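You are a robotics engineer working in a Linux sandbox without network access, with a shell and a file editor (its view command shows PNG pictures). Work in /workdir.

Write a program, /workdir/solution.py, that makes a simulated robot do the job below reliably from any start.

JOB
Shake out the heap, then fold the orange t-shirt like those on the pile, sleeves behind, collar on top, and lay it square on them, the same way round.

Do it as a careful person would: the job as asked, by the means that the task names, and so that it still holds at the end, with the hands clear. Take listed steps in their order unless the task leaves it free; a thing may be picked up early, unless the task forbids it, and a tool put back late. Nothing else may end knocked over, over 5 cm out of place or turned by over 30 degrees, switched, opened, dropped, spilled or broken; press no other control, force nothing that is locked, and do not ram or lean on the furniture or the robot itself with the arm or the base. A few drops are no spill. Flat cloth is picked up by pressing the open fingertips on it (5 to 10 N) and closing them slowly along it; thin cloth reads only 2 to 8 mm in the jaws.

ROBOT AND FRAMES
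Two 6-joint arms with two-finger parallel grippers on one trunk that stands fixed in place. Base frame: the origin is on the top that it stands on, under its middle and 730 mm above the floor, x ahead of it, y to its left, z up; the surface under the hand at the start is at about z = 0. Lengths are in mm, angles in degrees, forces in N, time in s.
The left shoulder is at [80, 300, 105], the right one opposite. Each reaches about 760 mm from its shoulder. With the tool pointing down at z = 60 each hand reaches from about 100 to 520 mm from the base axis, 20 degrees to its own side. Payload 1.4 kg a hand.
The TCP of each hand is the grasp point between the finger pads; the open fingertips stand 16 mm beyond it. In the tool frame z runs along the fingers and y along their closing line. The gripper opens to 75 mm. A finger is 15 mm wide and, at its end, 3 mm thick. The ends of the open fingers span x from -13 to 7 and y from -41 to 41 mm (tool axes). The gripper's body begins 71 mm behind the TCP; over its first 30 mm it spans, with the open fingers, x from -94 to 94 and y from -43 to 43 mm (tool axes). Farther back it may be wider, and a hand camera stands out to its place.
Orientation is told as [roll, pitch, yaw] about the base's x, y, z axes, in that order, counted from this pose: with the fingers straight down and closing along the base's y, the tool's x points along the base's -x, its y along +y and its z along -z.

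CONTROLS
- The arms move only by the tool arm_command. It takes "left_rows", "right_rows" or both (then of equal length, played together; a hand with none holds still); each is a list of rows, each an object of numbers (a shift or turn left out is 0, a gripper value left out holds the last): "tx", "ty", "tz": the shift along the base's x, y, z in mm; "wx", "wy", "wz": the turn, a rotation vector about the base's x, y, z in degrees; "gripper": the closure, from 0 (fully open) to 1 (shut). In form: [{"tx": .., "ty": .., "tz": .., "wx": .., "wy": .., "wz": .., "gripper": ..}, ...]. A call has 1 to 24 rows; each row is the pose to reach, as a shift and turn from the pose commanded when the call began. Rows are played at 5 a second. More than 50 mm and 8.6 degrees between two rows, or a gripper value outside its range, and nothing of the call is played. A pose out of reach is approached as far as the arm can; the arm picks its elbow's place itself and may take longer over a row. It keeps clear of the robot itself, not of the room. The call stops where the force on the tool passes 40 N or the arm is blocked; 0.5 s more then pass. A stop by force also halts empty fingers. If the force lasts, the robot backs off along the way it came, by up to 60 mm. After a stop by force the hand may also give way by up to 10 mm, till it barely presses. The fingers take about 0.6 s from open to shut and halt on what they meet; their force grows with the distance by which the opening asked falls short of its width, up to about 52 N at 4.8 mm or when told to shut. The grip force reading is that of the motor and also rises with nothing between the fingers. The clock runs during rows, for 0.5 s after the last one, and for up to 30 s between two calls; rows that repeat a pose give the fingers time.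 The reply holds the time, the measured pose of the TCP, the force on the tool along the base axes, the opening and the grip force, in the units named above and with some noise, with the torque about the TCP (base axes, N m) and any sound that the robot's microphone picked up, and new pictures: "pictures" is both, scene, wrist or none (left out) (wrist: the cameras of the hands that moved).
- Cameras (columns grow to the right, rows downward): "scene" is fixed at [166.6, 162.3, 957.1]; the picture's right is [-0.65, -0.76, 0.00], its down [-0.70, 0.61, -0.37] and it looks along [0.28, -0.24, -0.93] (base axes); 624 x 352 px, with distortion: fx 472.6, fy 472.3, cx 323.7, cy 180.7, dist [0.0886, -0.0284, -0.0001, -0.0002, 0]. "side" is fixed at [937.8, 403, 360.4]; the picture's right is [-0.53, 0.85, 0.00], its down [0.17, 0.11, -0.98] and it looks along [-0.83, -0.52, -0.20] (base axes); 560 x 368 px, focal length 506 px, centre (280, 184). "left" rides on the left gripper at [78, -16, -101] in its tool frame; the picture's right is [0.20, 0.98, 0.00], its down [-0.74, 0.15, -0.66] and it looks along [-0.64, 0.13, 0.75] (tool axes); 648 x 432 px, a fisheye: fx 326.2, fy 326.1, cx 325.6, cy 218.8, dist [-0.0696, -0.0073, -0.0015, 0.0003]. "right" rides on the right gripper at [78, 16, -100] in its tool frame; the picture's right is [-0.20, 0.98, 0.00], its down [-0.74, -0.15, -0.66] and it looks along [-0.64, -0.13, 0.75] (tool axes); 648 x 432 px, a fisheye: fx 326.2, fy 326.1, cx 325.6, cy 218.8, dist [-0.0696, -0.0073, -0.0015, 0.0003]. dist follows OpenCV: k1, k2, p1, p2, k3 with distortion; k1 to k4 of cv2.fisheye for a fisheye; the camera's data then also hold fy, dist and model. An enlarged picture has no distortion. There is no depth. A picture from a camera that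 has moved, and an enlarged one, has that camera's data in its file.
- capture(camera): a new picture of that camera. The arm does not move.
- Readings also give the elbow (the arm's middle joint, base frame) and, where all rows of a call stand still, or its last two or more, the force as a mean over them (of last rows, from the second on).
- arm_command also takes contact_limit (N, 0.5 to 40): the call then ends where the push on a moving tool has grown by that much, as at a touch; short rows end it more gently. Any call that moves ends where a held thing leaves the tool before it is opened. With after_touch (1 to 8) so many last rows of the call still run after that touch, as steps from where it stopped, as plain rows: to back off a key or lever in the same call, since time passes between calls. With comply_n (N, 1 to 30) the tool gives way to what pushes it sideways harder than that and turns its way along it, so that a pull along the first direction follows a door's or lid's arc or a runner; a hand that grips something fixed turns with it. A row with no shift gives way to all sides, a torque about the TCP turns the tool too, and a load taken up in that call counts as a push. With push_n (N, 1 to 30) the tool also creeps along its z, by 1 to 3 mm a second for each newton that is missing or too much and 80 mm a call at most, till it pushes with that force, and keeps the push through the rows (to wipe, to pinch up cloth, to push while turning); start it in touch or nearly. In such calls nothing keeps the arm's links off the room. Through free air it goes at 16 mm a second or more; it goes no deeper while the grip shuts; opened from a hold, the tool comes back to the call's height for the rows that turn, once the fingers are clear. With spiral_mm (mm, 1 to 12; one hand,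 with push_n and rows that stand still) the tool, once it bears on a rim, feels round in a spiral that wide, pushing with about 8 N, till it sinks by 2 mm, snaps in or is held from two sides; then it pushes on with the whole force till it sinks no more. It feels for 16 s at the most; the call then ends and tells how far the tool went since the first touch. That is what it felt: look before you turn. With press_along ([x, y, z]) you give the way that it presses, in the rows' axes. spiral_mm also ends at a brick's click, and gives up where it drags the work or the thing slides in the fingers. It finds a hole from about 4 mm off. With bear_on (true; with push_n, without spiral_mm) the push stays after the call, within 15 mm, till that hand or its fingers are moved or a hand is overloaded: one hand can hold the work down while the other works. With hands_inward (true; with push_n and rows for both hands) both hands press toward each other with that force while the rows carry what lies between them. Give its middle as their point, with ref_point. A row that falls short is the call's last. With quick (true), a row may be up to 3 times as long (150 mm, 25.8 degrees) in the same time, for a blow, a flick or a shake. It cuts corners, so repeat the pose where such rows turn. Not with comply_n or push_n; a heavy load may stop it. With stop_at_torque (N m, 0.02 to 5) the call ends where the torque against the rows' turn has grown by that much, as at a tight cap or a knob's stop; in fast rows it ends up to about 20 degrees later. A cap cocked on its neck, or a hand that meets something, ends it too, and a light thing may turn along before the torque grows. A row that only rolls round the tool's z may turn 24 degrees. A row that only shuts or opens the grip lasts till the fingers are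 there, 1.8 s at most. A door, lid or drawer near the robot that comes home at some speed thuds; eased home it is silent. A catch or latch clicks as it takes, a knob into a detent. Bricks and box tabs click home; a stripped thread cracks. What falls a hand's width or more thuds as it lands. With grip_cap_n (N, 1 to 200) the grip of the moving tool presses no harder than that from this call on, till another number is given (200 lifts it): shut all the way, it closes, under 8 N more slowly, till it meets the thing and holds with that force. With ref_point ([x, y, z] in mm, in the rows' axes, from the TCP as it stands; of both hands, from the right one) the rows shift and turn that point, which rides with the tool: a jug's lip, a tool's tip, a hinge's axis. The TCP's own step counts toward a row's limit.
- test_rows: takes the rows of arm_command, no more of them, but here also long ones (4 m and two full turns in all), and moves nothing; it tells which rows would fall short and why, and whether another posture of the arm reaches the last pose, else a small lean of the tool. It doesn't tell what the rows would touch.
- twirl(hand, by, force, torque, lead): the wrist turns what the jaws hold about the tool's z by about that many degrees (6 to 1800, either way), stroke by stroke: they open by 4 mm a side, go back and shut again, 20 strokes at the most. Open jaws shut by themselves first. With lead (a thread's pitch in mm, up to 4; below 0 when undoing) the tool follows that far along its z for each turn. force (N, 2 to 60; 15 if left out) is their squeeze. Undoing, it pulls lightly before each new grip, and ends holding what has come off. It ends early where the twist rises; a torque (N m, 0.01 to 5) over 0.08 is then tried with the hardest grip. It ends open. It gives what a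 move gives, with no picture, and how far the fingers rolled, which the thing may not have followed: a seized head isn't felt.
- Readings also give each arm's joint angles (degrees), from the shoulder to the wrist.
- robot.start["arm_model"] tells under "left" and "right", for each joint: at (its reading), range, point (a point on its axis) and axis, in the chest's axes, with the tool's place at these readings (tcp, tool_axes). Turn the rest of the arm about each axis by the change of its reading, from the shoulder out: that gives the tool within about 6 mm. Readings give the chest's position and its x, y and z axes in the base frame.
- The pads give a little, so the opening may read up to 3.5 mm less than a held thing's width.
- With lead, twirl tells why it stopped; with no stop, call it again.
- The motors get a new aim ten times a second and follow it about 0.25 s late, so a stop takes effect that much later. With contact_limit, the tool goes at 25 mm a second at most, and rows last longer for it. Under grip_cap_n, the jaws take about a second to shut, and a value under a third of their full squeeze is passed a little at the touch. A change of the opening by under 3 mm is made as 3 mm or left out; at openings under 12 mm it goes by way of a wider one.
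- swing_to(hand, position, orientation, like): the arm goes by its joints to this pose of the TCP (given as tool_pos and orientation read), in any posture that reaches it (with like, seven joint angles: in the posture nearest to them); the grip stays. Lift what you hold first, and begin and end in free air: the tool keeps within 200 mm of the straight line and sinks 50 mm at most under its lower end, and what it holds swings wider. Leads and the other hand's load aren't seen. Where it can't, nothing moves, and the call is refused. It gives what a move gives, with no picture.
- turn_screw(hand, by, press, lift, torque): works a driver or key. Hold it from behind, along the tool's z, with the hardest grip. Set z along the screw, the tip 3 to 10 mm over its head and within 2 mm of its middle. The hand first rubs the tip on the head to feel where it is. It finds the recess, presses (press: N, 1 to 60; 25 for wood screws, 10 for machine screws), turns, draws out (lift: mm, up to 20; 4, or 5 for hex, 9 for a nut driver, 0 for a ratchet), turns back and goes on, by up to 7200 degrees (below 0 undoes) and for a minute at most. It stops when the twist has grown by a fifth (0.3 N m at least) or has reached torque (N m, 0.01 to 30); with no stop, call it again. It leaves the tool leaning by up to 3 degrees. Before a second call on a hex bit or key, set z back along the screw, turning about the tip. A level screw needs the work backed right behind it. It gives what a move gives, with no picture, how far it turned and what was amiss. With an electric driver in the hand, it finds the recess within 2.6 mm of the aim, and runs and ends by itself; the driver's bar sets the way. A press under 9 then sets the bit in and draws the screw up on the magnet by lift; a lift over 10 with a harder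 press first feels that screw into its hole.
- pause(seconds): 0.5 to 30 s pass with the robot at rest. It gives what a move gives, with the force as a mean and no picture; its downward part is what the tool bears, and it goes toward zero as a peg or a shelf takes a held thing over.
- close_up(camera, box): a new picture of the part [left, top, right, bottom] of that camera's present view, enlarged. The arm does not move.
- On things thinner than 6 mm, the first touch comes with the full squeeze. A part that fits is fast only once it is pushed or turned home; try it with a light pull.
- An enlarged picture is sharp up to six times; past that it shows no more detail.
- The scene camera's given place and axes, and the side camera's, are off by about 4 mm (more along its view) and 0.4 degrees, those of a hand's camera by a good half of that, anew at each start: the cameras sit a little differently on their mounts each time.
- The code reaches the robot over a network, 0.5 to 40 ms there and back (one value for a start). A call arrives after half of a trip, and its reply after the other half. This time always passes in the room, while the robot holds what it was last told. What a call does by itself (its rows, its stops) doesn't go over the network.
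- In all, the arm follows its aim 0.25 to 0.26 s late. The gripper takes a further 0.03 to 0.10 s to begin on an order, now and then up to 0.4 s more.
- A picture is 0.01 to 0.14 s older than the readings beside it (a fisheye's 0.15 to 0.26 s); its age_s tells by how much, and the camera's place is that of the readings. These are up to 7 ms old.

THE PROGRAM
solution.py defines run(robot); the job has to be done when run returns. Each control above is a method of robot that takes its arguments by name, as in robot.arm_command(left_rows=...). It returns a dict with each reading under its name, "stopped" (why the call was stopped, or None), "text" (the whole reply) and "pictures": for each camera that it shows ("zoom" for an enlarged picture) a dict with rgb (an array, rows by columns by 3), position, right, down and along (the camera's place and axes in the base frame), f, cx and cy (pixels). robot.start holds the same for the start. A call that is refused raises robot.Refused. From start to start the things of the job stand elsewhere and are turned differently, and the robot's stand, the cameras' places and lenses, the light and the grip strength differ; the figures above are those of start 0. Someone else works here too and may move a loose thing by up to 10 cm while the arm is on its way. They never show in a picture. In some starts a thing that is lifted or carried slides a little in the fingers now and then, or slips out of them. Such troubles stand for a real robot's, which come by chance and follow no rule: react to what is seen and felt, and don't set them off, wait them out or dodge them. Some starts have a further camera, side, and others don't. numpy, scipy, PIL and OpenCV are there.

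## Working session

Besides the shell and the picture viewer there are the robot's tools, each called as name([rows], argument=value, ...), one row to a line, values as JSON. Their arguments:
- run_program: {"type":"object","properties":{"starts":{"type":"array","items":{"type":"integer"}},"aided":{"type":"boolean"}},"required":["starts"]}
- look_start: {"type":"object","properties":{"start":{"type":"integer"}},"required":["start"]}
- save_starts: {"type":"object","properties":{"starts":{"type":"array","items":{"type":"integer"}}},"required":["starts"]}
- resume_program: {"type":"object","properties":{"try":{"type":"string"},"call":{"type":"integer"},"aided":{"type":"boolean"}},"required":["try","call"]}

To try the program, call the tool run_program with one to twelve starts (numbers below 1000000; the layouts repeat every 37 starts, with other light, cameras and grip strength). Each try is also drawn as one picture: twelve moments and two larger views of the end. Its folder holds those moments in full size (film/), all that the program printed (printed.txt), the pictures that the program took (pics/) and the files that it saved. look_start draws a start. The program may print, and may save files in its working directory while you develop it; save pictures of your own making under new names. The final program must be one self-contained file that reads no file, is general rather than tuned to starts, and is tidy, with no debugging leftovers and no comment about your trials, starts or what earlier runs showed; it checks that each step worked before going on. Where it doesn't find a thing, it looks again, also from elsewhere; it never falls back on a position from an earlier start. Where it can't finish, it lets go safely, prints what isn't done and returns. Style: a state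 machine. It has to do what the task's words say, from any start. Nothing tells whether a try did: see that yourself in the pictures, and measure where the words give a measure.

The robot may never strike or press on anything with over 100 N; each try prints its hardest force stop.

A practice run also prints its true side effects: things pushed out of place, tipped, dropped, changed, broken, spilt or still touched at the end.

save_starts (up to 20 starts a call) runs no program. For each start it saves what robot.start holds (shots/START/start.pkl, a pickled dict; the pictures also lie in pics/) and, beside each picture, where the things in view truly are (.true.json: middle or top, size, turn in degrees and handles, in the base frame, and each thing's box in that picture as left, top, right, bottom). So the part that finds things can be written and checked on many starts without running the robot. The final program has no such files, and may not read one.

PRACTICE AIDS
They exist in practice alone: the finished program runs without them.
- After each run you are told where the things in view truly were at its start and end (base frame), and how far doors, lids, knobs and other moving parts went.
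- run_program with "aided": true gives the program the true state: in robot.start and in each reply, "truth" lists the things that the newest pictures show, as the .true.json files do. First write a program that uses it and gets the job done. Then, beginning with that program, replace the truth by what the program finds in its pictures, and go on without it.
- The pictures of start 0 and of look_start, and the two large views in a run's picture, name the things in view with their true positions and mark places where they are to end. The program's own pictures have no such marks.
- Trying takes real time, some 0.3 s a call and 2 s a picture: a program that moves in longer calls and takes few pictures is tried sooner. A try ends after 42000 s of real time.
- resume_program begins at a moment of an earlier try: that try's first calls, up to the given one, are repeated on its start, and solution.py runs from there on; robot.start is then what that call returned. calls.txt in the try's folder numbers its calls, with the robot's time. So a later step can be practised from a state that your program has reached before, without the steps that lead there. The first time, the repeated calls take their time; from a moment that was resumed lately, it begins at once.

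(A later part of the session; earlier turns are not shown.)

```bash
cd /workdir/dev; cat src/e_hold.py src/f_spread.py
```

```text
# ---------------------------------------------------------------- planning how a hand is held

FINGERTIP = np.array([-3.0, 0.0, 16.0])
HOVER = 115.0
ARMS_APART = 16.0
# The attitudes to choose from: a twist, a lean that keeps both fingertips level, and a roll that does not.
ATTITUDE_TICKS = np.arange(-180.0, 180.0, 15.0), np.arange(-100.0, 101.0, 10.0), np.arange(-90.0, 91.0, 15.0)
TWIST, LEAN, ROLL = (ticks.ravel() for ticks in np.meshgrid(*ATTITUDE_TICKS, indexing="ij"))
ATTITUDES = turn(2, TWIST) @ Rotation.from_rotvec(np.c_[ROLL, LEAN, 0 * ROLL], degrees=True).as_matrix() @ FINGERS_DOWN
CHANGE_COSTS = [(wrap(ticks[:, None] - ticks) / scale) ** 2 for ticks, scale in zip(ATTITUDE_TICKS, (15.0, 36.0, 36.0))]


@dataclass
class Stroke:
    """What one hand does: it pinches at the first point of a way, and lets go at the last."""
    way: np.ndarray             # places of the fingertips
    across: np.ndarray          # heading of the line in which the fingers should close, for all points or for each
    leeway: float = 90.0        # by how much that heading may be off at the pinch
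    slant: np.ndarray = 0.0     # how far the fingers point along that heading instead of down
    opening: float = 45.0
    wipe: np.ndarray = 0.0      # shift of the opened fingers before they rise
    press: float = 7.0          # in newtons
    smooths: bool = False       # whether the fingers also press as they open, to spread what they have gathered
    pinches: bool = True        # if not, the way begins where the hand is
    lets_go: bool = True

    def stations(self):
        """The way with two places of approach and three of retreat, and the wanted turn of the hand at each."""
        first, last = self.way[0], self.way[-1] + self.wipe
        approach = [at_height(first, max(HOVER, first[2] + 80.0)), first + 36.0 * UP] if self.pinches else [first] * 2
        retreat = [last + 30.0 * UP, at_height(last, max(HOVER, last[2] + 60.0))] if self.lets_go else [last] * 2
        across, slant = (np.pad(np.broadcast_to(v, len(self.way)), (2, 3), "edge") for v in (self.across, self.slant))
        return np.vstack([approach, self.way, last, retreat]), turn(2, across) @ turn(1, -slant)


class Route:
    """All postures in which a hand can pass the stations of a stroke, and the cheapest chain of them."""

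    def __init__(self, hands, hand, stroke):
        self.stroke, self.arm = stroke, hands.rig.arms[hand]
        tips, turns = stroke.stations()
        axes = turns[:, None] @ ATTITUDES
        self.choices = self.arm.joints(tips[:, None] - axes @ FINGERTIP, axes)
        self.reached = ~np.isnan(self.choices[..., 0])
        self.choice_balls = self.arm.balls(self.choices[self.reached]).astype(np.float32)
        self.stiffness = 60.0 / np.clip(norm(np.diff(tips, axis=0)), 15.0, 90.0)
        deviation, tilt = np.abs(wrap(TWIST - 90.0, 180.0)), np.hypot(LEAN, ROLL)
        wishes = np.tile((tilt / 120.0) ** 2, (len(tips), 1))
        wishes[-4] += stroke.lets_go * ((tilt / 25.0) ** 2 + (deviation / 50.0) ** 2)
        if stroke.pinches:
            uneven = np.abs(axes[2, :, 2, 1]) > abs(turns[2, 2, 0]) + 0.02
            allowed = ~uneven & (np.abs(ROLL) < 20.0) & (tilt < 55.0) & (deviation <= stroke.leeway)
            wishes[2] = np.where(allowed, (deviation / 30.0) ** 2 + (LEAN / 25.0) ** 2 + (ROLL / 10.0) ** 2, np.inf)
        else:
            wishes[2] = 200.0 * ((axes[2] - self.arm.pose(hands.rig.aim[hand])[1]) ** 2).sum((1, 2))
        leeway = hands.leeway(self.arm, self.choice_balls)
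        self.costs = np.where(self.reached, wishes, np.inf)
        self.costs[self.reached] += np.where(leeway > 0.0, np.maximum(18.0 - leeway, 0.0) / 25.0, np.inf)
        self.choose(self.costs)

    def choose(self, costs):
        totals = costs.reshape(-1, *map(len, ATTITUDE_TICKS)).copy()
        for i, stiffness in enumerate(self.stiffness):
            onward = totals[i]
            for changes in CHANGE_COSTS:
                onward = (onward[..., None] + stiffness * changes[:, None, None]).min(0)
            totals[i + 1] += onward
        chain, self.cost = [totals[-1].argmin()], totals[-1].min()
        for total, stiffness in zip(totals[-2::-1], self.stiffness[::-1]):
            changes = sum(np.ix_(*(c[i] for c, i in zip(CHANGE_COSTS, np.unravel_index(chain[0], total.shape)))))
            chain.insert(0, (total + stiffness * changes).argmin())
        self.postures = self.choices[np.arange(len(chain)), chain]
        self.balls = self.arm.balls(self.postures)

    def avoid(self, other_balls, softness):
        """Choose anew, keeping away from the other arm as it stands at each station."""
        parts = np.split(self.choice_balls, np.cumsum(self.reached.sum(1))[:-1])
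        gaps = np.concatenate([arms_gap(part, other) for part, other in zip(parts, other_balls)])
        costs = self.costs.copy()
        costs[self.reached] += (np.maximum(2.0 * ARMS_APART - gaps, 0.0) / softness) ** 2
        self.choose(costs)

    def is_sound(self):
        """Whether the hand also stays on its way, and clear of the robot, between the stations."""
        postures = dense(self.postures, 2)
        places = self.arm.pose(postures)[0]
        return norm(places - dense(places[::2], 2)).max() < 35.0 and own_gap(self.arm.balls(postures)).min() > 15.0


def cost_of(plan):
    return sum(route.cost for route in plan.values())


# ---------------------------------------------------------------- pinching and carrying

class Hands:
    """Plans and makes strokes, with one hand or with both in step. A plan gives the route for each hand."""

    def __init__(self, rig, table):
        self.rig, self.table = rig, table
        self.misses = 0     # setbacks in a row; they make the next try differ

    def leeway(self, arm, balls):
        """How much more room an arm has than it needs from itself, the mast and what is on the table."""
        hand = balls[..., WRIST_AND_PALM, :]
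        over = hand[..., 2] - BALL_RADII[WRIST_AND_PALM] - self.table.grid.sample(self.table.heights, hand)
        return np.minimum(over.min(-1) - 5.0, own_gap(balls) - 20.0)

    def plan(self, strokes):
        """A plan for these strokes with which the arms stay apart; None if there is none."""
        if any(np.isnan(stroke.way).any() for stroke in strokes.values()):
            return None
        if any(len(s.way) > 1 and s.pinches for s in strokes.values()):
            pinches = {h: replace(s, way=s.way[:1], across=np.ravel(s.across)[0], slant=np.ravel(s.slant)[0],
                                  wipe=0.0, lets_go=False) for h, s in strokes.items()}
            if not self.plan(pinches):
                return None
        routes = {hand: Route(self, hand, stroke) for hand, stroke in strokes.items()}
        if np.isinf(cost_of(routes)):
            return None
        plans = (self.keep_apart({hand: copy.copy(routes[hand]) for hand in order}) for order in itertools.permutations(routes))
        return min(filter(None, plans), key=cost_of, default=None)

    def keep_apart(self, plan):
        """Let the arms give way to each other in turn, ever more firmly; gives the plan if that succeeds."""
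        parked = np.tile(PARK, (max(len(route.postures) for route in plan.values()), 1))

        def balls(hand, steps):
            return self.rig.arms[hand].balls(dense(plan[hand].postures if hand in plan else parked, steps))

        for softness, hand in itertools.product((40.0, 20.0, 10.0, 4.0), plan):
            if arms_gap(balls("left", 2), balls("right", 2)).min() < ARMS_APART + 4.0:
                plan[hand].avoid(balls(OTHER[hand], 1), softness)
        apart = arms_gap(balls("left", 2), balls("right", 2)).min() > ARMS_APART
        return plan if apart and all(route.is_sound() for route in plan.values()) else None

    def plan_either(self, *strokes):
        """The best plan for one hand to make the first of these strokes that can be made."""
        for stroke in strokes:
            plans = list(filter(None, (self.plan({hand: stroke}) for hand in HANDS)))
            if plans:
                return min(plans, key=cost_of)
        return None

    def tip(self, hand):
        p, axes = self.rig.arms[hand].pose(self.rig.aim[hand])
        return p + axes @ FINGERTIP

    def plan_onward(self, ways, across=0.0, **manner):
        """A plan to go on along these ways from where the hands are."""
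        return self.plan({hand: Stroke(np.vstack([self.tip(hand), way]), across, pinches=False, **manner)
                          for hand, way in ways.items()})

    def bear_down(self, plan, station, shares):
        """Press at a station while the jaws go through these shares of their opening."""
        for i, share in enumerate(shares):
            # The press changes from row to row, since a row that only works the jaws would wait for them.
            extra = 3.0 * min(self.misses, 1) + i % 2
            aims = {h: [r.arm.pressing(r.postures[station], r.stroke.press + extra)] for h, r in plan.items()}
            self.rig.lead(aims, CREEP, {h: share * r.stroke.opening for h, r in plan.items()})
        self.rig.flush()

    def pinch(self, plan):
        """Press the open fingertips on the cloth and close them."""
        self.rig.travel({**dict.fromkeys(HANDS, PARK), **{h: r.postures[0] for h, r in plan.items()}},
                        {h: r.stroke.opening for h, r in plan.items()})
        self.rig.stay()
        self.advance(plan, slice(1, 2), STEADY)
        self.advance(plan, slice(2, 3), CREEP)
        self.bear_down(plan, 2, (1.0, 1.0, 0.84, 0.68, 0.52, 0.36, 0.2, 0.0))
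        self.advance(plan, slice(2, 3), STEADY)
        self.check_hold(plan)

    def advance(self, plan, part, pace):
        self.rig.lead({hand: route.postures[part] for hand, route in plan.items()}, pace)

    def check_hold(self, plan):
        self.rig.flush()
        if any(self.rig.width(hand) < HELD_WIDTH for hand in plan):
            raise Setback("a hand is empty")

    def let_go(self, plan):
        if any(route.stroke.smooths for route in plan.values()):
            self.bear_down(plan, -4, [0.0, 0.0, *np.linspace(0.2, 1.0, 7), 1.0])
        else:
            self.rig.stay(2, {hand: self.rig.width(hand) + 24.0 for hand in plan})
        self.advance(plan, slice(-3, -1), GENTLE)
        self.advance(plan, slice(-1, None), STEADY)
        self.rig.flush()

    def carry(self, plan, pace):
        self.advance(plan, slice(3, -3), pace)
        self.check_hold(plan)
        self.let_go(plan)

    def make(self, plan, pace):
        self.pinch(plan)
        self.carry(plan, pace)

    def shift_to(self, heights):
        """Queue a move of these hands straight up or down to these heights, if they can go there."""
        ways = {hand: np.linspace(self.tip(hand), at_height(self.tip(hand), z), 6)[1:] for hand, z in heights.items()}
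        if plan := ways and self.plan_onward(ways, lets_go=False):
            self.advance(plan, slice(3, -3), STEADY)

    def set_down(self):
        """From any state: lower what a hand still holds, open, and rise."""
        places = {hand: self.tip(hand) for hand in HANDS}
        floors = {hand: self.table.grid.sample(self.table.heights, places[hand]) + 20.0 for hand in HANDS}
        holding = [hand for hand in HANDS if self.rig.opening[hand] == 0 and self.rig.width(hand) >= HELD_WIDTH]
        self.shift_to({hand: min(places[hand][2], floors[hand] if holding else np.inf) for hand in HANDS})
        self.rig.stay(3, dict.fromkeys(HANDS, 40.0))
        self.shift_to({hand: max(self.tip(hand)[2], HOVER + 20.0) for hand in HANDS})
        self.rig.flush()


# ---------------------------------------------------------------- shaking out

SHAKE_HEIGHT, HANG_HEIGHT = 490.0, 425.0


@dataclass
class Lane:
    """A strip of table along which the hanging shirt is drawn toward the robot."""
    end: np.ndarray
    bearing: float
    run: float

    def place(self, hand, span, out, z):
        along = heading(self.bearing)
        return at_height(self.end + np.multiply.outer(out, along) + NOMINAL[hand].side * span / 2 * left_of(along), z)


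def footprint(lengths, half_width, weight):
    """Where laid cloth will lie: how far out from the held edge, how far aside, and how much it matters."""
    return [[out, aside, weight] for out in lengths for aside in (-half_width, 0.0, half_width)]


LOOSE_SHAPE = np.array(footprint((0, 120, 250), 150.0, 1.0) + footprint([340], 60.0, 0.3))
FLAT_SHAPE = np.array(footprint((0, 70, 140, 355), 150.0, 1.5) + footprint([392], 60.0, 0.8)
                      + footprint((230, 300), 232.0, 1.2) + footprint([330], 195.0, 0.8))
EDGE_SHAPE = np.array(footprint([-15], 155.0, 4.0) + footprint((100, 200), 150.0, 0.5))


def rate_edges(table, bearings, shape, step):
    """Places and bearings for a held edge, each with a cost for what the cloth would lie on."""
    ends = Grid([[90.0, -390.0], [330.0, 390.0]], 0.0, step).points.reshape(-1, 2)
    ends, bearings = np.repeat(ends, len(bearings), 0), np.tile(bearings, len(ends))
    spots = ends[:, None] + shape[:, :1] * heading(bearings)[:, None] + shape[:, 1:2] * heading(bearings + 90)[:, None]
    lack = np.maximum((45.0 - table.clearance) / 25.0, (20.0 - table.inland) / 25.0).clip(min=0.0)
    return ends, bearings, table.grid.sample(lack, spots) ** 2 @ shape[:, 2]


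def find_lanes(table, span, shape):
    """Lanes, best first, for cloth of this shape that is held by this span."""
    ends, bearings, costs = rate_edges(table, np.linspace(-48.0, 48.0, 17), shape, 10.0)
    along, aside, runs = heading(bearings), heading(bearings + 90), np.full(len(ends), 450.0)
    for arm in NOMINAL.values():
        hand = ends + arm.side * span / 2 * aside
        offset = hand - arm.foot[:2]
        cramped = [150 - norm(offset), 135 - norm(hand), 45 - table.grid.sample(table.room, hand)]
        edge = ends[:, None] + np.linspace(-135, 135, 7)[:, None] * aside[:, None]
        from_foot = norm(edge - arm.foot[:2]).min(1)
        cramped += [136 - from_foot, 0.3 * (170 - from_foot), 140 - norm(edge).min(1)]
        costs += (np.maximum(cramped, 0.0) ** 2).sum(0) / 50.0
        reach = np.sqrt(np.maximum(665.0 ** 2 - (offset * aside).sum(1) ** 2, 0))
        runs = np.minimum(runs, reach - (offset * along).sum(1))
        far = ends + 340.0 * along + arm.side * 130.0 * aside
        costs += (np.maximum(norm(far - arm.foot[:2]) - 500.0, 0.0) / 70.0) ** 2
    costs += ((450.0 - runs) / 40.0) ** 2 + (bearings / 60.0) ** 2
    for lane in table.awkward_lanes:
        costs += 5.0 * np.exp(-(norm(ends - lane.end) / 40.0) ** 2 - ((bearings - lane.bearing) / 12.0) ** 2)
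    for _ in range(4):
        i = costs.argmin()
        yield Lane(ends[i], bearings[i], runs[i])
        costs[(norm(ends - ends[i]) < 25) & (np.abs(bearings - bearings[i]) < 20)] = np.inf


def lay_down(lane, hand, span):
    share = np.linspace(1.0, 0.0, 9)
    return lane.place(hand, span, lane.run * share, 10.0 + (HANG_HEIGHT - 10.0) * share ** 1.25)


def facing_of(points):
    """The bearing square to the line between the left hand's point and the right hand's."""
    return wrap(angle(points[0] - points[1]) - 90.0)


def abreast(points, middles, facings, span, **manner):
    """Strokes for both hands, which start at these points and then keep this span about a common way."""
    aside = at_height(np.reshape(span, (-1, 1)) / 2 * heading(facings + 90.0), 0.0)
    manner.setdefault("wipe", at_height(-22.0 * heading(facings[-1]), 2.0))
    return {hand: Stroke(np.vstack([point, (middles + NOMINAL[hand].side * aside)[1:]]), facings, **manner)
            for hand, point in zip(HANDS, points)}


def plan_spread(hands, points, span, shape):
    """A plan to take the shirt at two points (left hand, right hand), lift it over a lane and lay it along it."""
    share, middle, apart = np.linspace(0.0, 1.0, 7), np.mean(points, 0)[:2], norm(points[0] - points[1])
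    for lane in find_lanes(hands.table, span, shape):
        lift = at_height(between([middle, lane.place("left", 0.0, 0.6 * lane.run, 0.0)[:2]], share),
                         between([points[:, 2].max() + 70.0, SHAKE_HEIGHT], share ** 0.7))
        middles = np.vstack([at_height(middle, 0.0), lift, lay_down(lane, "left", 0.0)])
        facings = np.pad(between([facing_of(points), lane.bearing], share), (1, 9), "edge")
        spans = np.r_[apart, apart - 16.0 * share, [span] * 9]
        plan = hands.plan(abreast(points, middles, facings, spans))
        if plan:
            return plan, lane
    return None


def plan_swap(hands, points):
    """A plan to lay the held edge down with one end behind the other, so that the hands can change places."""
    ends, bearings, costs = rate_edges(hands.table, [-90.0, -80.0, -70.0, 70.0, 80.0, 90.0], EDGE_SHAPE, 15.0)
    span, middle = min(norm(points[0] - points[1]), 260.0), np.mean(points, 0)[:2]
    for i in np.argsort(costs + (norm(ends - [310.0, 0.0]) / 40.0) ** 2)[:60:3]:
        along = heading(bearings[i])
        keys = [[*middle, 70.0, facing_of(points)], [*ends[i] + 110.0 * along + [60.0, 0.0], 450.0, bearings[i] / 2],
                [*ends[i] + 170.0 * along, 220.0, bearings[i]], [*ends[i], 10.0, bearings[i]]]
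        way = np.vstack([[*middle, 0.0, facing_of(points)], dense(keys, 5)])
        eased = np.interp(np.arange(len(way)), [1, 6], [1.0, 0.0])
        plan = hands.plan(abreast(points, way[:, :3], way[:, 3], span + eased * (norm(points[0] - points[1]) - span)))
        if plan and plan_spread(hands, at_height([plan[h].stroke.way[-1] for h in HANDS[::-1]], 0.0), span, FLAT_SHAPE):
            return plan, Lane(ends[i], bearings[i], 250.0)
    return None


def spread(hands, plan, lane, span, sweep=False):
    """Lift the pinched shirt, draw it taut or to this span, shake it and lay it down."""
    def aloft(width, moves, pace):
        ways = {hand: [lane.place(hand, width, 0.6 * lane.run + out, SHAKE_HEIGHT + up) for out, up in moves] for hand in HANDS}
        onward = hands.plan_onward(ways, lane.bearing, lets_go=False)
        for i in range(len(moves) if onward else 0):
            hands.advance(onward, slice(3 + i, 4 + i), pace)
        return onward

    hands.advance(plan, slice(3, 4), STEADY)
    hands.advance(plan, slice(4, 10), 70.0)
    while True:
        hands.check_hold(plan)
        width = norm(hands.tip("left") - hands.tip("right"))
        pull = (hands.rig.lag("left") - hands.rig.lag("right"))[:2] @ heading(lane.bearing + 90.0)
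        if pull > 20.0 or width > span - 1.0 or not aloft(min(width + 36.0, span), [(0, 0)], STEADY):
            break
    width -= 2.0 * max(pull - 8.0, 0.0)
    aloft(width, [(-50, -80), (40, 0), (-50, -80), (40, 0)], FLICK)
    if sweep:
        aloft(width, [(-120, -30), (-120, -110), (-60, -200), (30, -290), (130, -330), (130, -200), (110, -30)], 70.0)
    for shift, narrowing in itertools.product((0.0, 30.0, 60.0), (0.0, 30.0)):
        moved = replace(lane, end=lane.end + shift * heading(lane.bearing), run=lane.run - 1.5 * shift)
        ways = {hand: lay_down(moved, hand, width - narrowing) for hand in HANDS}
        if onward := hands.plan_onward(ways, lane.bearing, wipe=plan["left"].stroke.wipe):
            plan = onward
            break
    hands.advance(plan, slice(-12, -11), 70.0)
    hands.advance(plan, slice(-11, -3), STEADY)
    hands.check_hold(plan)
    hands.let_go(plan)


def swings(hand, start, end):
    """Ways between two points round a hand's own foot: a wide one, and one that passes inside the mast."""
    foot = NOMINAL[hand].foot[:2]
    ends = np.array([start[:2], end[:2]]) - foot
    for radius in (norm(ends).mean(), 175.0):
        radii = between([norm(ends[0]), radius, radius, norm(ends[1])], np.linspace(0, 3, 9))
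        places = foot + radii[:, None] * heading(np.linspace(*angle(ends), 9))
        yield at_height(places, np.linspace(start[2], end[2], 9))[1:-1]


def plan_fetch(hands, hand, point, lane):
    """A plan to lift the shirt by one point and draw it across the lane, where both hands reach it."""
    foot, middle = NOMINAL[hand].foot[:2], min(0.45 * lane.run, 170.0)
    aloft = foot + unit(point[:2] - foot) * np.clip(norm(point[:2] - foot), 210.0, 450.0)
    raised = np.linspace(point, at_height(aloft, HANG_HEIGHT), 7)
    laid = np.linspace(lane.place(hand, -200.0, middle, SHAKE_HEIGHT), lane.place(hand, 300.0, middle, 25.0), 7)
    for swing in swings(hand, raised[-1], laid[0]):
        way = np.vstack([raised, swing, laid])
        over_table = hands.table.grid.sample(hands.table.inland, way).min() > 20.0
        if plan := over_table and hands.plan({hand: Stroke(way, NOMINAL[hand].bearing(way) + 90.0)}):
            return plan
    return None
```

```bash
cd /workdir/dev; cat src/g_shirt.py src/h_fold.py
```

```text
# ---------------------------------------------------------------- the shirt as seen

def mirrored(half):
    """A line that runs from the right side to the left, given by its left half."""
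    half = np.array(half, float)
    return np.vstack([half[:0:-1] * [1.0, -1.0], half])


class Pattern:
    """A stretch of outline, with the cloth on its left, as points on and beside it and their depths in the cloth."""

    def __init__(self, corners, margin=3.0):
        lengths = np.r_[0.0, np.cumsum(norm(np.diff(corners, axis=0)))]
        line = between(corners, np.interp(np.linspace(0, lengths[-1], 60), lengths, np.arange(len(corners))))
        inward = left_of(unit(np.gradient(line, axis=0)))
        self.points = np.vstack([line - margin * inward, line + 3.0 * inward])
        self.depths = np.repeat([-margin, 3.0], len(line))
        self.turn_step = np.degrees(1.0 / norm(line).mean())


# The flat shirt, counted from the middle of its hem toward the collar.
LENGTH, HALF_WIDTH, HALF_STRIP, ARMPIT = 402.0, 152.0, 83.0, 225.0
HEM_END = Pattern(mirrored([[0, 0], [0, HALF_WIDTH - 3], [130, HALF_WIDTH]])[::-1], 20.0)
COLLAR_END = Pattern(mirrored([[0, 0], [2, 30], [13, 53], [-1, 78]]))


class Sight:
    """The outline of the largest thing in a mask of a mosaic."""

    def __init__(self, mosaic, mask):
        self.mosaic, self.grid = mosaic, mosaic.grid
        self.outline = self.grid.outline(opened(closed(mask, 3), 1))
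        if self.outline is None or len(self.outline) < 120:
            raise Setback("a shirt is not where it was")
        self.mask = self.grid.fill(self.outline)
        self.depth = depth_in(self.mask, self.grid.step)
        self.points = self.grid.points[self.mask]
        self.area = len(self.points) * self.grid.step ** 2
        in_view = depth_in(np.pad(self.mosaic.seen[1:-1, 1:-1], 1), self.grid.step)
        self.whole = (self.grid.sample(in_view, self.outline) < 4.0).sum() < 30

    def within(self, tip, radius=36.0):
        """A place for a pinch: the middle of the cloth near a point of the outline."""
        return self.points[norm(self.points - tip) < radius].mean(0)

    def tips(self):
        return cv2.approxPolyDP(cv2.convexHull(self.outline.astype(np.float32)), 22.0, True)[:, 0].astype(float)

    def nearest(self, point):
        return self.outline[norm(self.outline - point).argmin()]

    def tip_near(self, point, outward):
        return self.outline[(self.outline @ unit(outward) - 0.5 * norm(self.outline - point)).argmax()]

    def reach(self, frame, asides):
        """How far ahead the cloth reaches in a frame, at each of these distances aside; NaN where there is none."""
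        u, v = frame.local(self.outline).T
        return np.array([max(u[np.abs(v - aside) < 3.0], default=np.nan) for aside in asides])

    def find(self, pattern, near=None):
        """The frame in which a pattern fits the outline best, anywhere or near a given frame, and the misfit."""
        def misfits(poses):
            spots = poses[..., None, :2] + pattern.points @ turn(2, -poses[..., 2])[..., :2, :2]
            return np.sqrt(np.minimum((self.grid.sample(self.depth, spots) - pattern.depths) ** 2, 900.0).mean(-1))

        if near is None:
            origins, bearings = self.outline[::5], np.arange(0.0, 360.0, 6.0)
        else:
            origins, bearings = Grid(near.origin, 54.0, 6.0).points.reshape(-1, 2), near.bearing + np.arange(-24, 25, 6)
        poses = np.c_[np.repeat(origins, len(bearings), 0), np.tile(bearings, len(origins))]
        poses = poses[np.argsort(misfits(poses))[:24]]
        moves = np.array(list(itertools.product((0, -1, 1, -2, 2), repeat=3))) * [1.0, 1.0, pattern.turn_step]
        for step in (3.0, 2.0, 1.0, 0.5):
            poses = poses + step * moves[misfits(poses[:, None] + step * moves).argmin(1)]
        best = poses[misfits(poses).argmin()]
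        return Frame(best[:2], wrap(best[2])), misfits(best)

    def shows_print(self):
        """Whether the light print of the shirt's front shows."""
        tint, inner = self.mosaic.tint, self.depth > 8.0
        light = (tint[..., 1] > np.median(tint[inner][:, 1]) + 0.35) & ~is_orange(tint - [0.04, 0.0, 0.0])
        return (light & inner).sum() > 100


def look_at_shirt(eyes, around, z=3.0, colour=is_orange):
    """Look at the place around these points, and further where the shirt goes on beyond what was seen."""
    around, views, count = np.asarray(around, float)[:, :2], [], 3
    for _ in range(3):
        grid = Grid(around, 30.0, 50.0)
        near = depth_in(grid.fill(cv2.convexHull(around.astype(np.float32))[:, 0]), grid.step) > -30
        views += eyes.look(grid.points[near], count, z)
        mosaic = Mosaic(eyes, views, Grid(around, 150.0, 2.0), z)
        sight = Sight(mosaic, mosaic.mask(colour))
        if sight.whole:
            break
        around, count = sight.outline + 40.0 * unit(sight.outline - sight.points.mean(0)), 2
    return sight


@dataclass
class Body:
    """The outstretched shirt: its frame leads from the middle of the hem to the middle of the collar."""
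    sight: Sight
    frame: Frame
    length: float
    collar_misfit: float

    def outermost(self, side, low, high):
        """The point of the outline farthest out on a side (1 left, -1 right) within a stretch, in the body's frame."""
        local = self.frame.local(self.sight.outline)
        return local[np.where((local[:, 0] > low) & (local[:, 0] < high), side * local[:, 1], -np.inf).argmax()]

    def edges(self, side):
        """How far the cloth reaches to a side, at places from the hem up to the shoulder."""
        return np.array([side * self.outermost(side, u - 4, u + 4)[1] for u in np.linspace(30, self.length - 45, 14)])

    def is_stretched(self):
        return self.collar_misfit < 6.0 and -38.0 < self.length - LENGTH < 28.0

    def is_strip(self):
        left, right = self.edges(1), self.edges(-1)
        even = np.abs(left + right - 2.0 * HALF_STRIP - 6.0).max() < 28.0 and np.abs(left - right)[-6:].mean() < 28.0
        return even and self.is_stretched()


def trace_body(sight, guess):
    """The body near a guessed frame, whether its sides are folded in or not."""
    collar, misfit = sight.find(COLLAR_END, Frame(guess.place([LENGTH, 0.0]), guess.bearing))
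    frame = guess
    for _ in range(2):
        u, v = frame.local(sight.points).T
        hem = np.percentile(u[np.abs(v - np.median(v)) < 60.0], 1) - 4.0
        band = v[(u > hem + 20.0) & (u < hem + 50.0)]
        edges = np.array([np.percentile(band, 99) + 2.0, 2.0 - np.percentile(band, 1)])
        excess = edges - np.where(edges > (HALF_WIDTH + HALF_STRIP) / 2, HALF_WIDTH, HALF_STRIP)
        origin = frame.place([hem, (excess[0] - excess[1]) / 2])
        frame = Frame(origin, angle(collar.origin - origin))
    return Body(sight, frame, norm(collar.origin - frame.origin), misfit)


@dataclass
class Packet:
    """The folded shirt, still face down: its frame leads from the middle of the fold to the collar."""
    sight: Sight
    frame: Frame
    length: float
    width: float

    def is_sound(self):
        size = np.array([self.length, self.width])
        return np.abs(size - 2.0 * FOLDED_HALF).max() < 30.0 and self.sight.area > 0.76 * size.prod()


def trace_packet(sight, guess):
    """The packet that lies along a guessed frame."""
    stations = np.linspace(*np.percentile(guess.local(sight.points)[:, 0], [12, 80]), 12)
    middles = (sight.reach(guess.turned(90.0), -stations) - sight.reach(guess.turned(-90.0), stations)) / 2
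    frame = guess.turned(np.degrees(np.polyfit(stations, middles, 1)[0]))
    low, high = np.percentile(frame.local(sight.points), [0.2, 99.8], axis=0) + [[-1.0], [1.0]]
    return Packet(sight, Frame(frame.place([low[0], (low[1] + high[1]) / 2]), frame.bearing), *(high - low))


# ---------------------------------------------------------------- the pile

# A folded shirt, counted from its middle; the frame leads from the collar to the fold.
PILE_RIM = PILE_TOP - 11.0
FOLDED_HALF = np.array([114.0, 94.0])
FOLDED = Pattern(mirrored([[107, 0], [105, 83], [-89, 90], [-103, 60], [-112, 50], [-102, 25], [-99, 0]]))
NECK_OPENING = Grid([[-85.0, -30.0], [-40.0, 30.0]], 0.0, 5.0).points
CORNERS = np.array([[1.0, 1.0], [1.0, -1.0], [-1.0, -1.0], [-1.0, 1.0]])


def find_pile(eyes, around):
    """The frame of the pile's top shirt. Its collar shows in the outline, and by being darker than the chest."""
    sight = look_at_shirt(eyes, around, PILE_RIM, is_blue)
    middle, _, bearing = cv2.minAreaRect(sight.outline.astype(np.float32))

    def doubt(fit):
        neck, chest = (sight.grid.sample(sight.mosaic.tint, fit[0].place(k * NECK_OPENING)).mean() for k in (1, -1))
        return fit[1] + 5.0 * (neck - chest)

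    pile, misfit = min((sight.find(FOLDED, Frame(np.array(middle), bearing + a)) for a in (0, 90, 180, 270)), key=doubt)
    if misfit > 7.0:
        raise Setback("the pile is not in plain sight")
    return pile


def follow_pile(mosaic, pile):
    """Where the pile has gone, if its top shirt shows outside its place from under the orange one; else None."""
    blue = mosaic.mask(is_blue)
    if opened(blue & (np.abs(pile.local(mosaic.grid.points)) > FOLDED_HALF + 14.0).any(-1), 2).sum() < 150:
        return None
    evidence = 1.0 * blue - (mosaic.seen & ~blue & ~mosaic.mask(is_orange))
    spots = pile.place(Grid(CORNERS * FOLDED_HALF, -6.0, 6.0).points.reshape(-1, 2))
    shifts = Grid([0.0, 0.0], 120.0, 5.0).points.reshape(-1, 2)
    scores = mosaic.grid.sample(evidence, spots + shifts[:, None]).mean(1) - norm(shifts) / 5000.0
    return Frame(pile.origin + shifts[scores.argmax()], pile.bearing)


class Stacked:
    """The shirt on the pile. Its edges are counted round from the fold, and each has a handle near either end."""

    def __init__(self, sight, pile):
        self.sight, self.frames = sight, [pile.turned(90.0 * i) for i in range(4)]
        middles = np.array([frame.local(sight.points.mean(0))[1:] for frame in self.frames])
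        asides = middles + np.outer([56.0, 70.0, 56.0, 70.0], np.linspace(-1.0, 1.0, 11))
        reaches = np.nan_to_num([sight.reach(frame, row) for frame, row in zip(self.frames, asides)])
        self.handles = np.stack([reaches, asides], -1)[:, [0, -1]]
        outermost = np.array([frame.local(sight.outline)[:, 0].max() for frame in self.frames])
        self.overhang = outermost - np.tile(FOLDED_HALF, 2)
        self.bulges = outermost - np.percentile(reaches, 65, axis=1)
        self.skew = np.degrees(np.mean((reaches[:, 0] - reaches[:, -1]) / np.ptp(asides, axis=1)))
        self.fill = sight.area / np.prod(outermost[:2] + outermost[2:])
        collar, self.collar_misfit = sight.find(COLLAR_END, self.frames[2].ahead(100.0))
        self.collar_aside = pile.local(collar.origin)[1] - (outermost[1] - outermost[3]) / 2

    def lacks(self):
        """How far each handle lies inside its place."""
        reaches = self.handles[..., 0]
        least = np.tile(FOLDED_HALF - 9.0, 2)[:, None]
        return np.maximum((reaches + np.roll(reaches, 2, 0)[:, ::-1]) / 2, least) - reaches

    def is_folded(self):
        oversize = self.overhang[:2] + self.overhang[2:]
        whole = self.sight.shows_print() and self.collar_misfit < 9.0 and self.lacks().max() < 70.0
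        return whole and oversize.max() < 45.0

    def flaw(self):
        """The worst departure from a neat shirt that lies square on the pile, as a share of what is allowed."""
        lengths = np.abs([*self.overhang, *(self.overhang[:2] + self.overhang[2:]), self.collar_aside]) / 25.0
        return max(*lengths, *self.bulges / 18.0, abs(self.skew) / 9.0, (1.0 - self.fill) / 0.2,
                   self.collar_misfit / 8.0)


def inspect_pile(eyes, pile):
    """Look down on each edge of the pile, and take the shirt's outline there from that view."""
    corners, outward = pile.place(CORNERS * FOLDED_HALF), heading(pile.bearing + np.arange(0.0, 360.0, 90.0))
    z = PILE_TOP + 8.0
    views = [eyes.look_down(np.linspace(corners[1 - i], corners[-i], 5), outward[i], z) for i in range(4)]
    mosaic = Mosaic(eyes, views, Grid(corners, 150.0, 2.0), z)
    beyond = (mosaic.grid.points - pile.origin) @ outward.T - np.tile(FOLDED_HALF, 2)
    nearest = (np.moveaxis(beyond, -1, 0) - 1000.0 * (mosaic.details == 0)).argmax(0)
    return Stacked(Sight(mosaic, np.choose(nearest, is_orange(mosaic.tints)) & mosaic.seen), pile)


# ---------------------------------------------------------------- folding

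def arc(start, end, height):
    phase = np.linspace(0.0, np.pi, 9)
    share = 0.35 * (1.0 - np.cos(phase)) + 0.3 * phase / np.pi
    return between([start, end], share) + np.outer(height * np.sin(phase), UP)


def next_tuck(body):
    """The point to fold in next, in the body's frame: on each side the hem, then the sleeve."""
    for side, stretch in itertools.product((1, -1), ((42.0, 50.0), (ARMPIT, np.inf))):
        tip = body.outermost(side, *stretch)
        if side * tip[1] > HALF_STRIP + 30.0:
            return tip
    return None


def plan_tuck(hands, body, tip):
    """A plan to turn a point of the edge over the fold line, which leaves the shoulders wider than the hem."""
    side, is_sleeve = np.sign(tip[1]), tip[0] > ARMPIT
    inward, line, strokes = -side * heading(body.frame.bearing + 90.0), HALF_STRIP + 6.0 * is_sleeve, []
    for inset in np.arange(10.0, 60.0, 8.0) + 4.0 * min(hands.misses, 2):
        start, radius = body.frame.place(tip) + inset * inward, abs(tip[1]) - inset - line
        end = body.frame.place([tip[0] + 14.0 * is_sleeve, side * (line - radius + 2.0)])
        if hands.table.grid.sample(hands.table.room, start - 20.0 * inward) > -4.0:
            stroke = Stroke(arc(at_height(start, 2.0), at_height(end, 15.0), max(0.8 * radius, 15.0)), angle(inward),
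                            opening=40.0, wipe=at_height(20.0 * inward, 0.0))
            strokes += [replace(stroke, leeway=30.0, slant=np.linspace(15.0 * (not hands.misses), -25.0, 9)), stroke]
    return hands.plan_either(*strokes[:4])


def rear_points(sight, frame, span, inset):
    """Places for both hands, square to a frame, this far inside the cloth's rear edge."""
    rear = -sight.reach(frame.turned(180.0), [-span / 2, span / 2])
    return at_height(frame.place(np.c_[np.minimum(rear.max(), rear + 8.0) + inset, [span / 2, -span / 2]]), 3.0)


def plan_double(hands, body):
    """A plan to take the strip by its hem and lay that on the shoulders."""
    frame = body.frame
    for span in 2.0 * HALF_STRIP - np.array([44.0, 34.0, 24.0]):
        points = rear_points(body.sight, frame, span, 3.0 + 5.0 * min(hands.misses, 2))
        end = frame.place([2.0 * body.length - 447.0 - frame.local(points)[:, 0].mean(), 0.0])
        way = arc(points.mean(0), at_height(end, 26.0), 135.0)
        if plan := hands.plan(abreast(points, way, np.full(9, frame.bearing), span, slant=np.linspace(9.0, -35.0, 9),
                                      wipe=at_height(30.0 * heading(frame.bearing), 0.0))):
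            return plan
    return None


# ---------------------------------------------------------------- stacking

# How a held edge is raised off the table and laid down again: ahead and up, as shares of the length that hangs.
RAISING = np.array([[0, 0], [0.06, 0.25], [0.25, 0.58], [0.55, 0.85], [0.8, 1.1], [0.8, 1.4]])
LAYING = np.array([[-0.96, 1.15], [-0.94, 0.97], [-0.84, 0.83], [-0.67, 0.68], [-0.46, 0.52], [-0.24, 0.36],
                   [-0.07, 0.21], [0.0, 0.11]])


def upright(frame, profile, floor):
    """A way in the upright plane along a frame."""
    return at_height(frame.place(profile * [1.0, 0.0]), floor + profile[:, 1])


def plan_turn_over(hands, packet, target, floor):
    """A plan to take the face-down packet by both ends of its fold and lay it face up about a target."""
    span = packet.width - 54.0
    points = rear_points(packet.sight, packet.frame, span, 8.0)
    raised = upright(Frame(points.mean(0)[:2], packet.frame.bearing), packet.length * RAISING, 3.0)
    for run in packet.length - np.array([0.0, 35.0, 60.0]):
        laid = upright(target.ahead(packet.length / 2 - 40.0), np.maximum(packet.length * LAYING, -run), floor)
        way = np.vstack([raised, np.linspace(raised[-1], laid[0], 4)[1:-1], laid])
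        facings = np.interp(np.arange(len(way)), [5, 8], [packet.frame.bearing, target.bearing])
        if plan := hands.plan(abreast(points, way, facings, span, slant=np.linspace(15.0, 0.0, len(way)),
                                      opening=52.0, wipe=at_height(48.0 * heading(target.bearing), 0.0))):
            return plan
    return None


def plan_ferry(hands, packet, pile):
    """A plan for one hand to take the face-up packet behind its fold and swing it round its own foot to the pile."""
    hand = min(HANDS, key=lambda h: norm(pile.origin - NOMINAL[h].foot[:2]))
    hanging, plans = packet.length - 22.0, []
    raised = upright(packet.frame.ahead(28.0), hanging * RAISING, 3.0)
    laid = upright(pile.ahead(94.0), hanging * LAYING, PILE_TOP)
    laid[-1, 2] = PILE_TOP + 8.0
    for swing, rounds in itertools.product(swings(hand, raised[-1], laid[0]), (0.0, 360.0)):
        way = np.vstack([raised, swing, laid])
        turning = (pile.bearing + 180.0 - packet.frame.bearing) % 360.0 - rounds
        across = packet.frame.bearing + 90.0 + np.interp(np.arange(len(way)), [5, 13], [0.0, turning])
        plans.append(hands.plan({hand: Stroke(way, across, 5.0, opening=JAWS, press=9.0, smooths=True)}))
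    return min(filter(None, plans), key=cost_of, default=None)


def plan_stopover(hands, packet, pile):
    """A plan to turn the packet over on the table, at a place from which one hand can take it on to the pile."""
    for ahead, deg in itertools.product((40.0, -20.0, 100.0), (0.0, 25.0, -25.0)):
        target = packet.frame.ahead(ahead).turned(deg)
        turned = replace(packet, frame=target.ahead(FOLDED_HALF[0]).turned(180.0))
        clear = hands.table.grid.sample(hands.table.room, target.place(CORNERS * FOLDED_HALF)).min() > 15.0
        if plan := clear and plan_ferry(hands, turned, pile) and plan_turn_over(hands, packet, target, 0.0):
            return plan, turned.frame
    return None


def plan_tug(hands, stacked):
    """A plan to draw out the edge that falls shortest of its place, at one end or at both; None if none does."""
    lacks = stacked.lacks()
    for edge in np.argsort(-lacks.max(1)):
        frame, strokes = stacked.frames[edge], []
        for end in np.argsort(-lacks[edge])[:(lacks[edge] > max(6.0, 0.4 * lacks.max())).sum()]:
            profile = np.c_[np.linspace(-14.0, lacks[edge, end] - 11.0, 5), [4.0, 16.0, 20.0, 18.0, 12.0]]
            way = upright(Frame(frame.place(stacked.handles[edge, end]), frame.bearing), profile, PILE_TOP)
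            strokes.append(Stroke(way, frame.bearing, 30.0, wipe=at_height(15.0 * heading(frame.bearing), 3.0)))
        both = (hands.plan(dict(zip(HANDS, pair))) for pair in itertools.permutations(strokes, 2))
        if plan := next(filter(None, both), None) or hands.plan_either(*strokes):
            return plan
    return None
```

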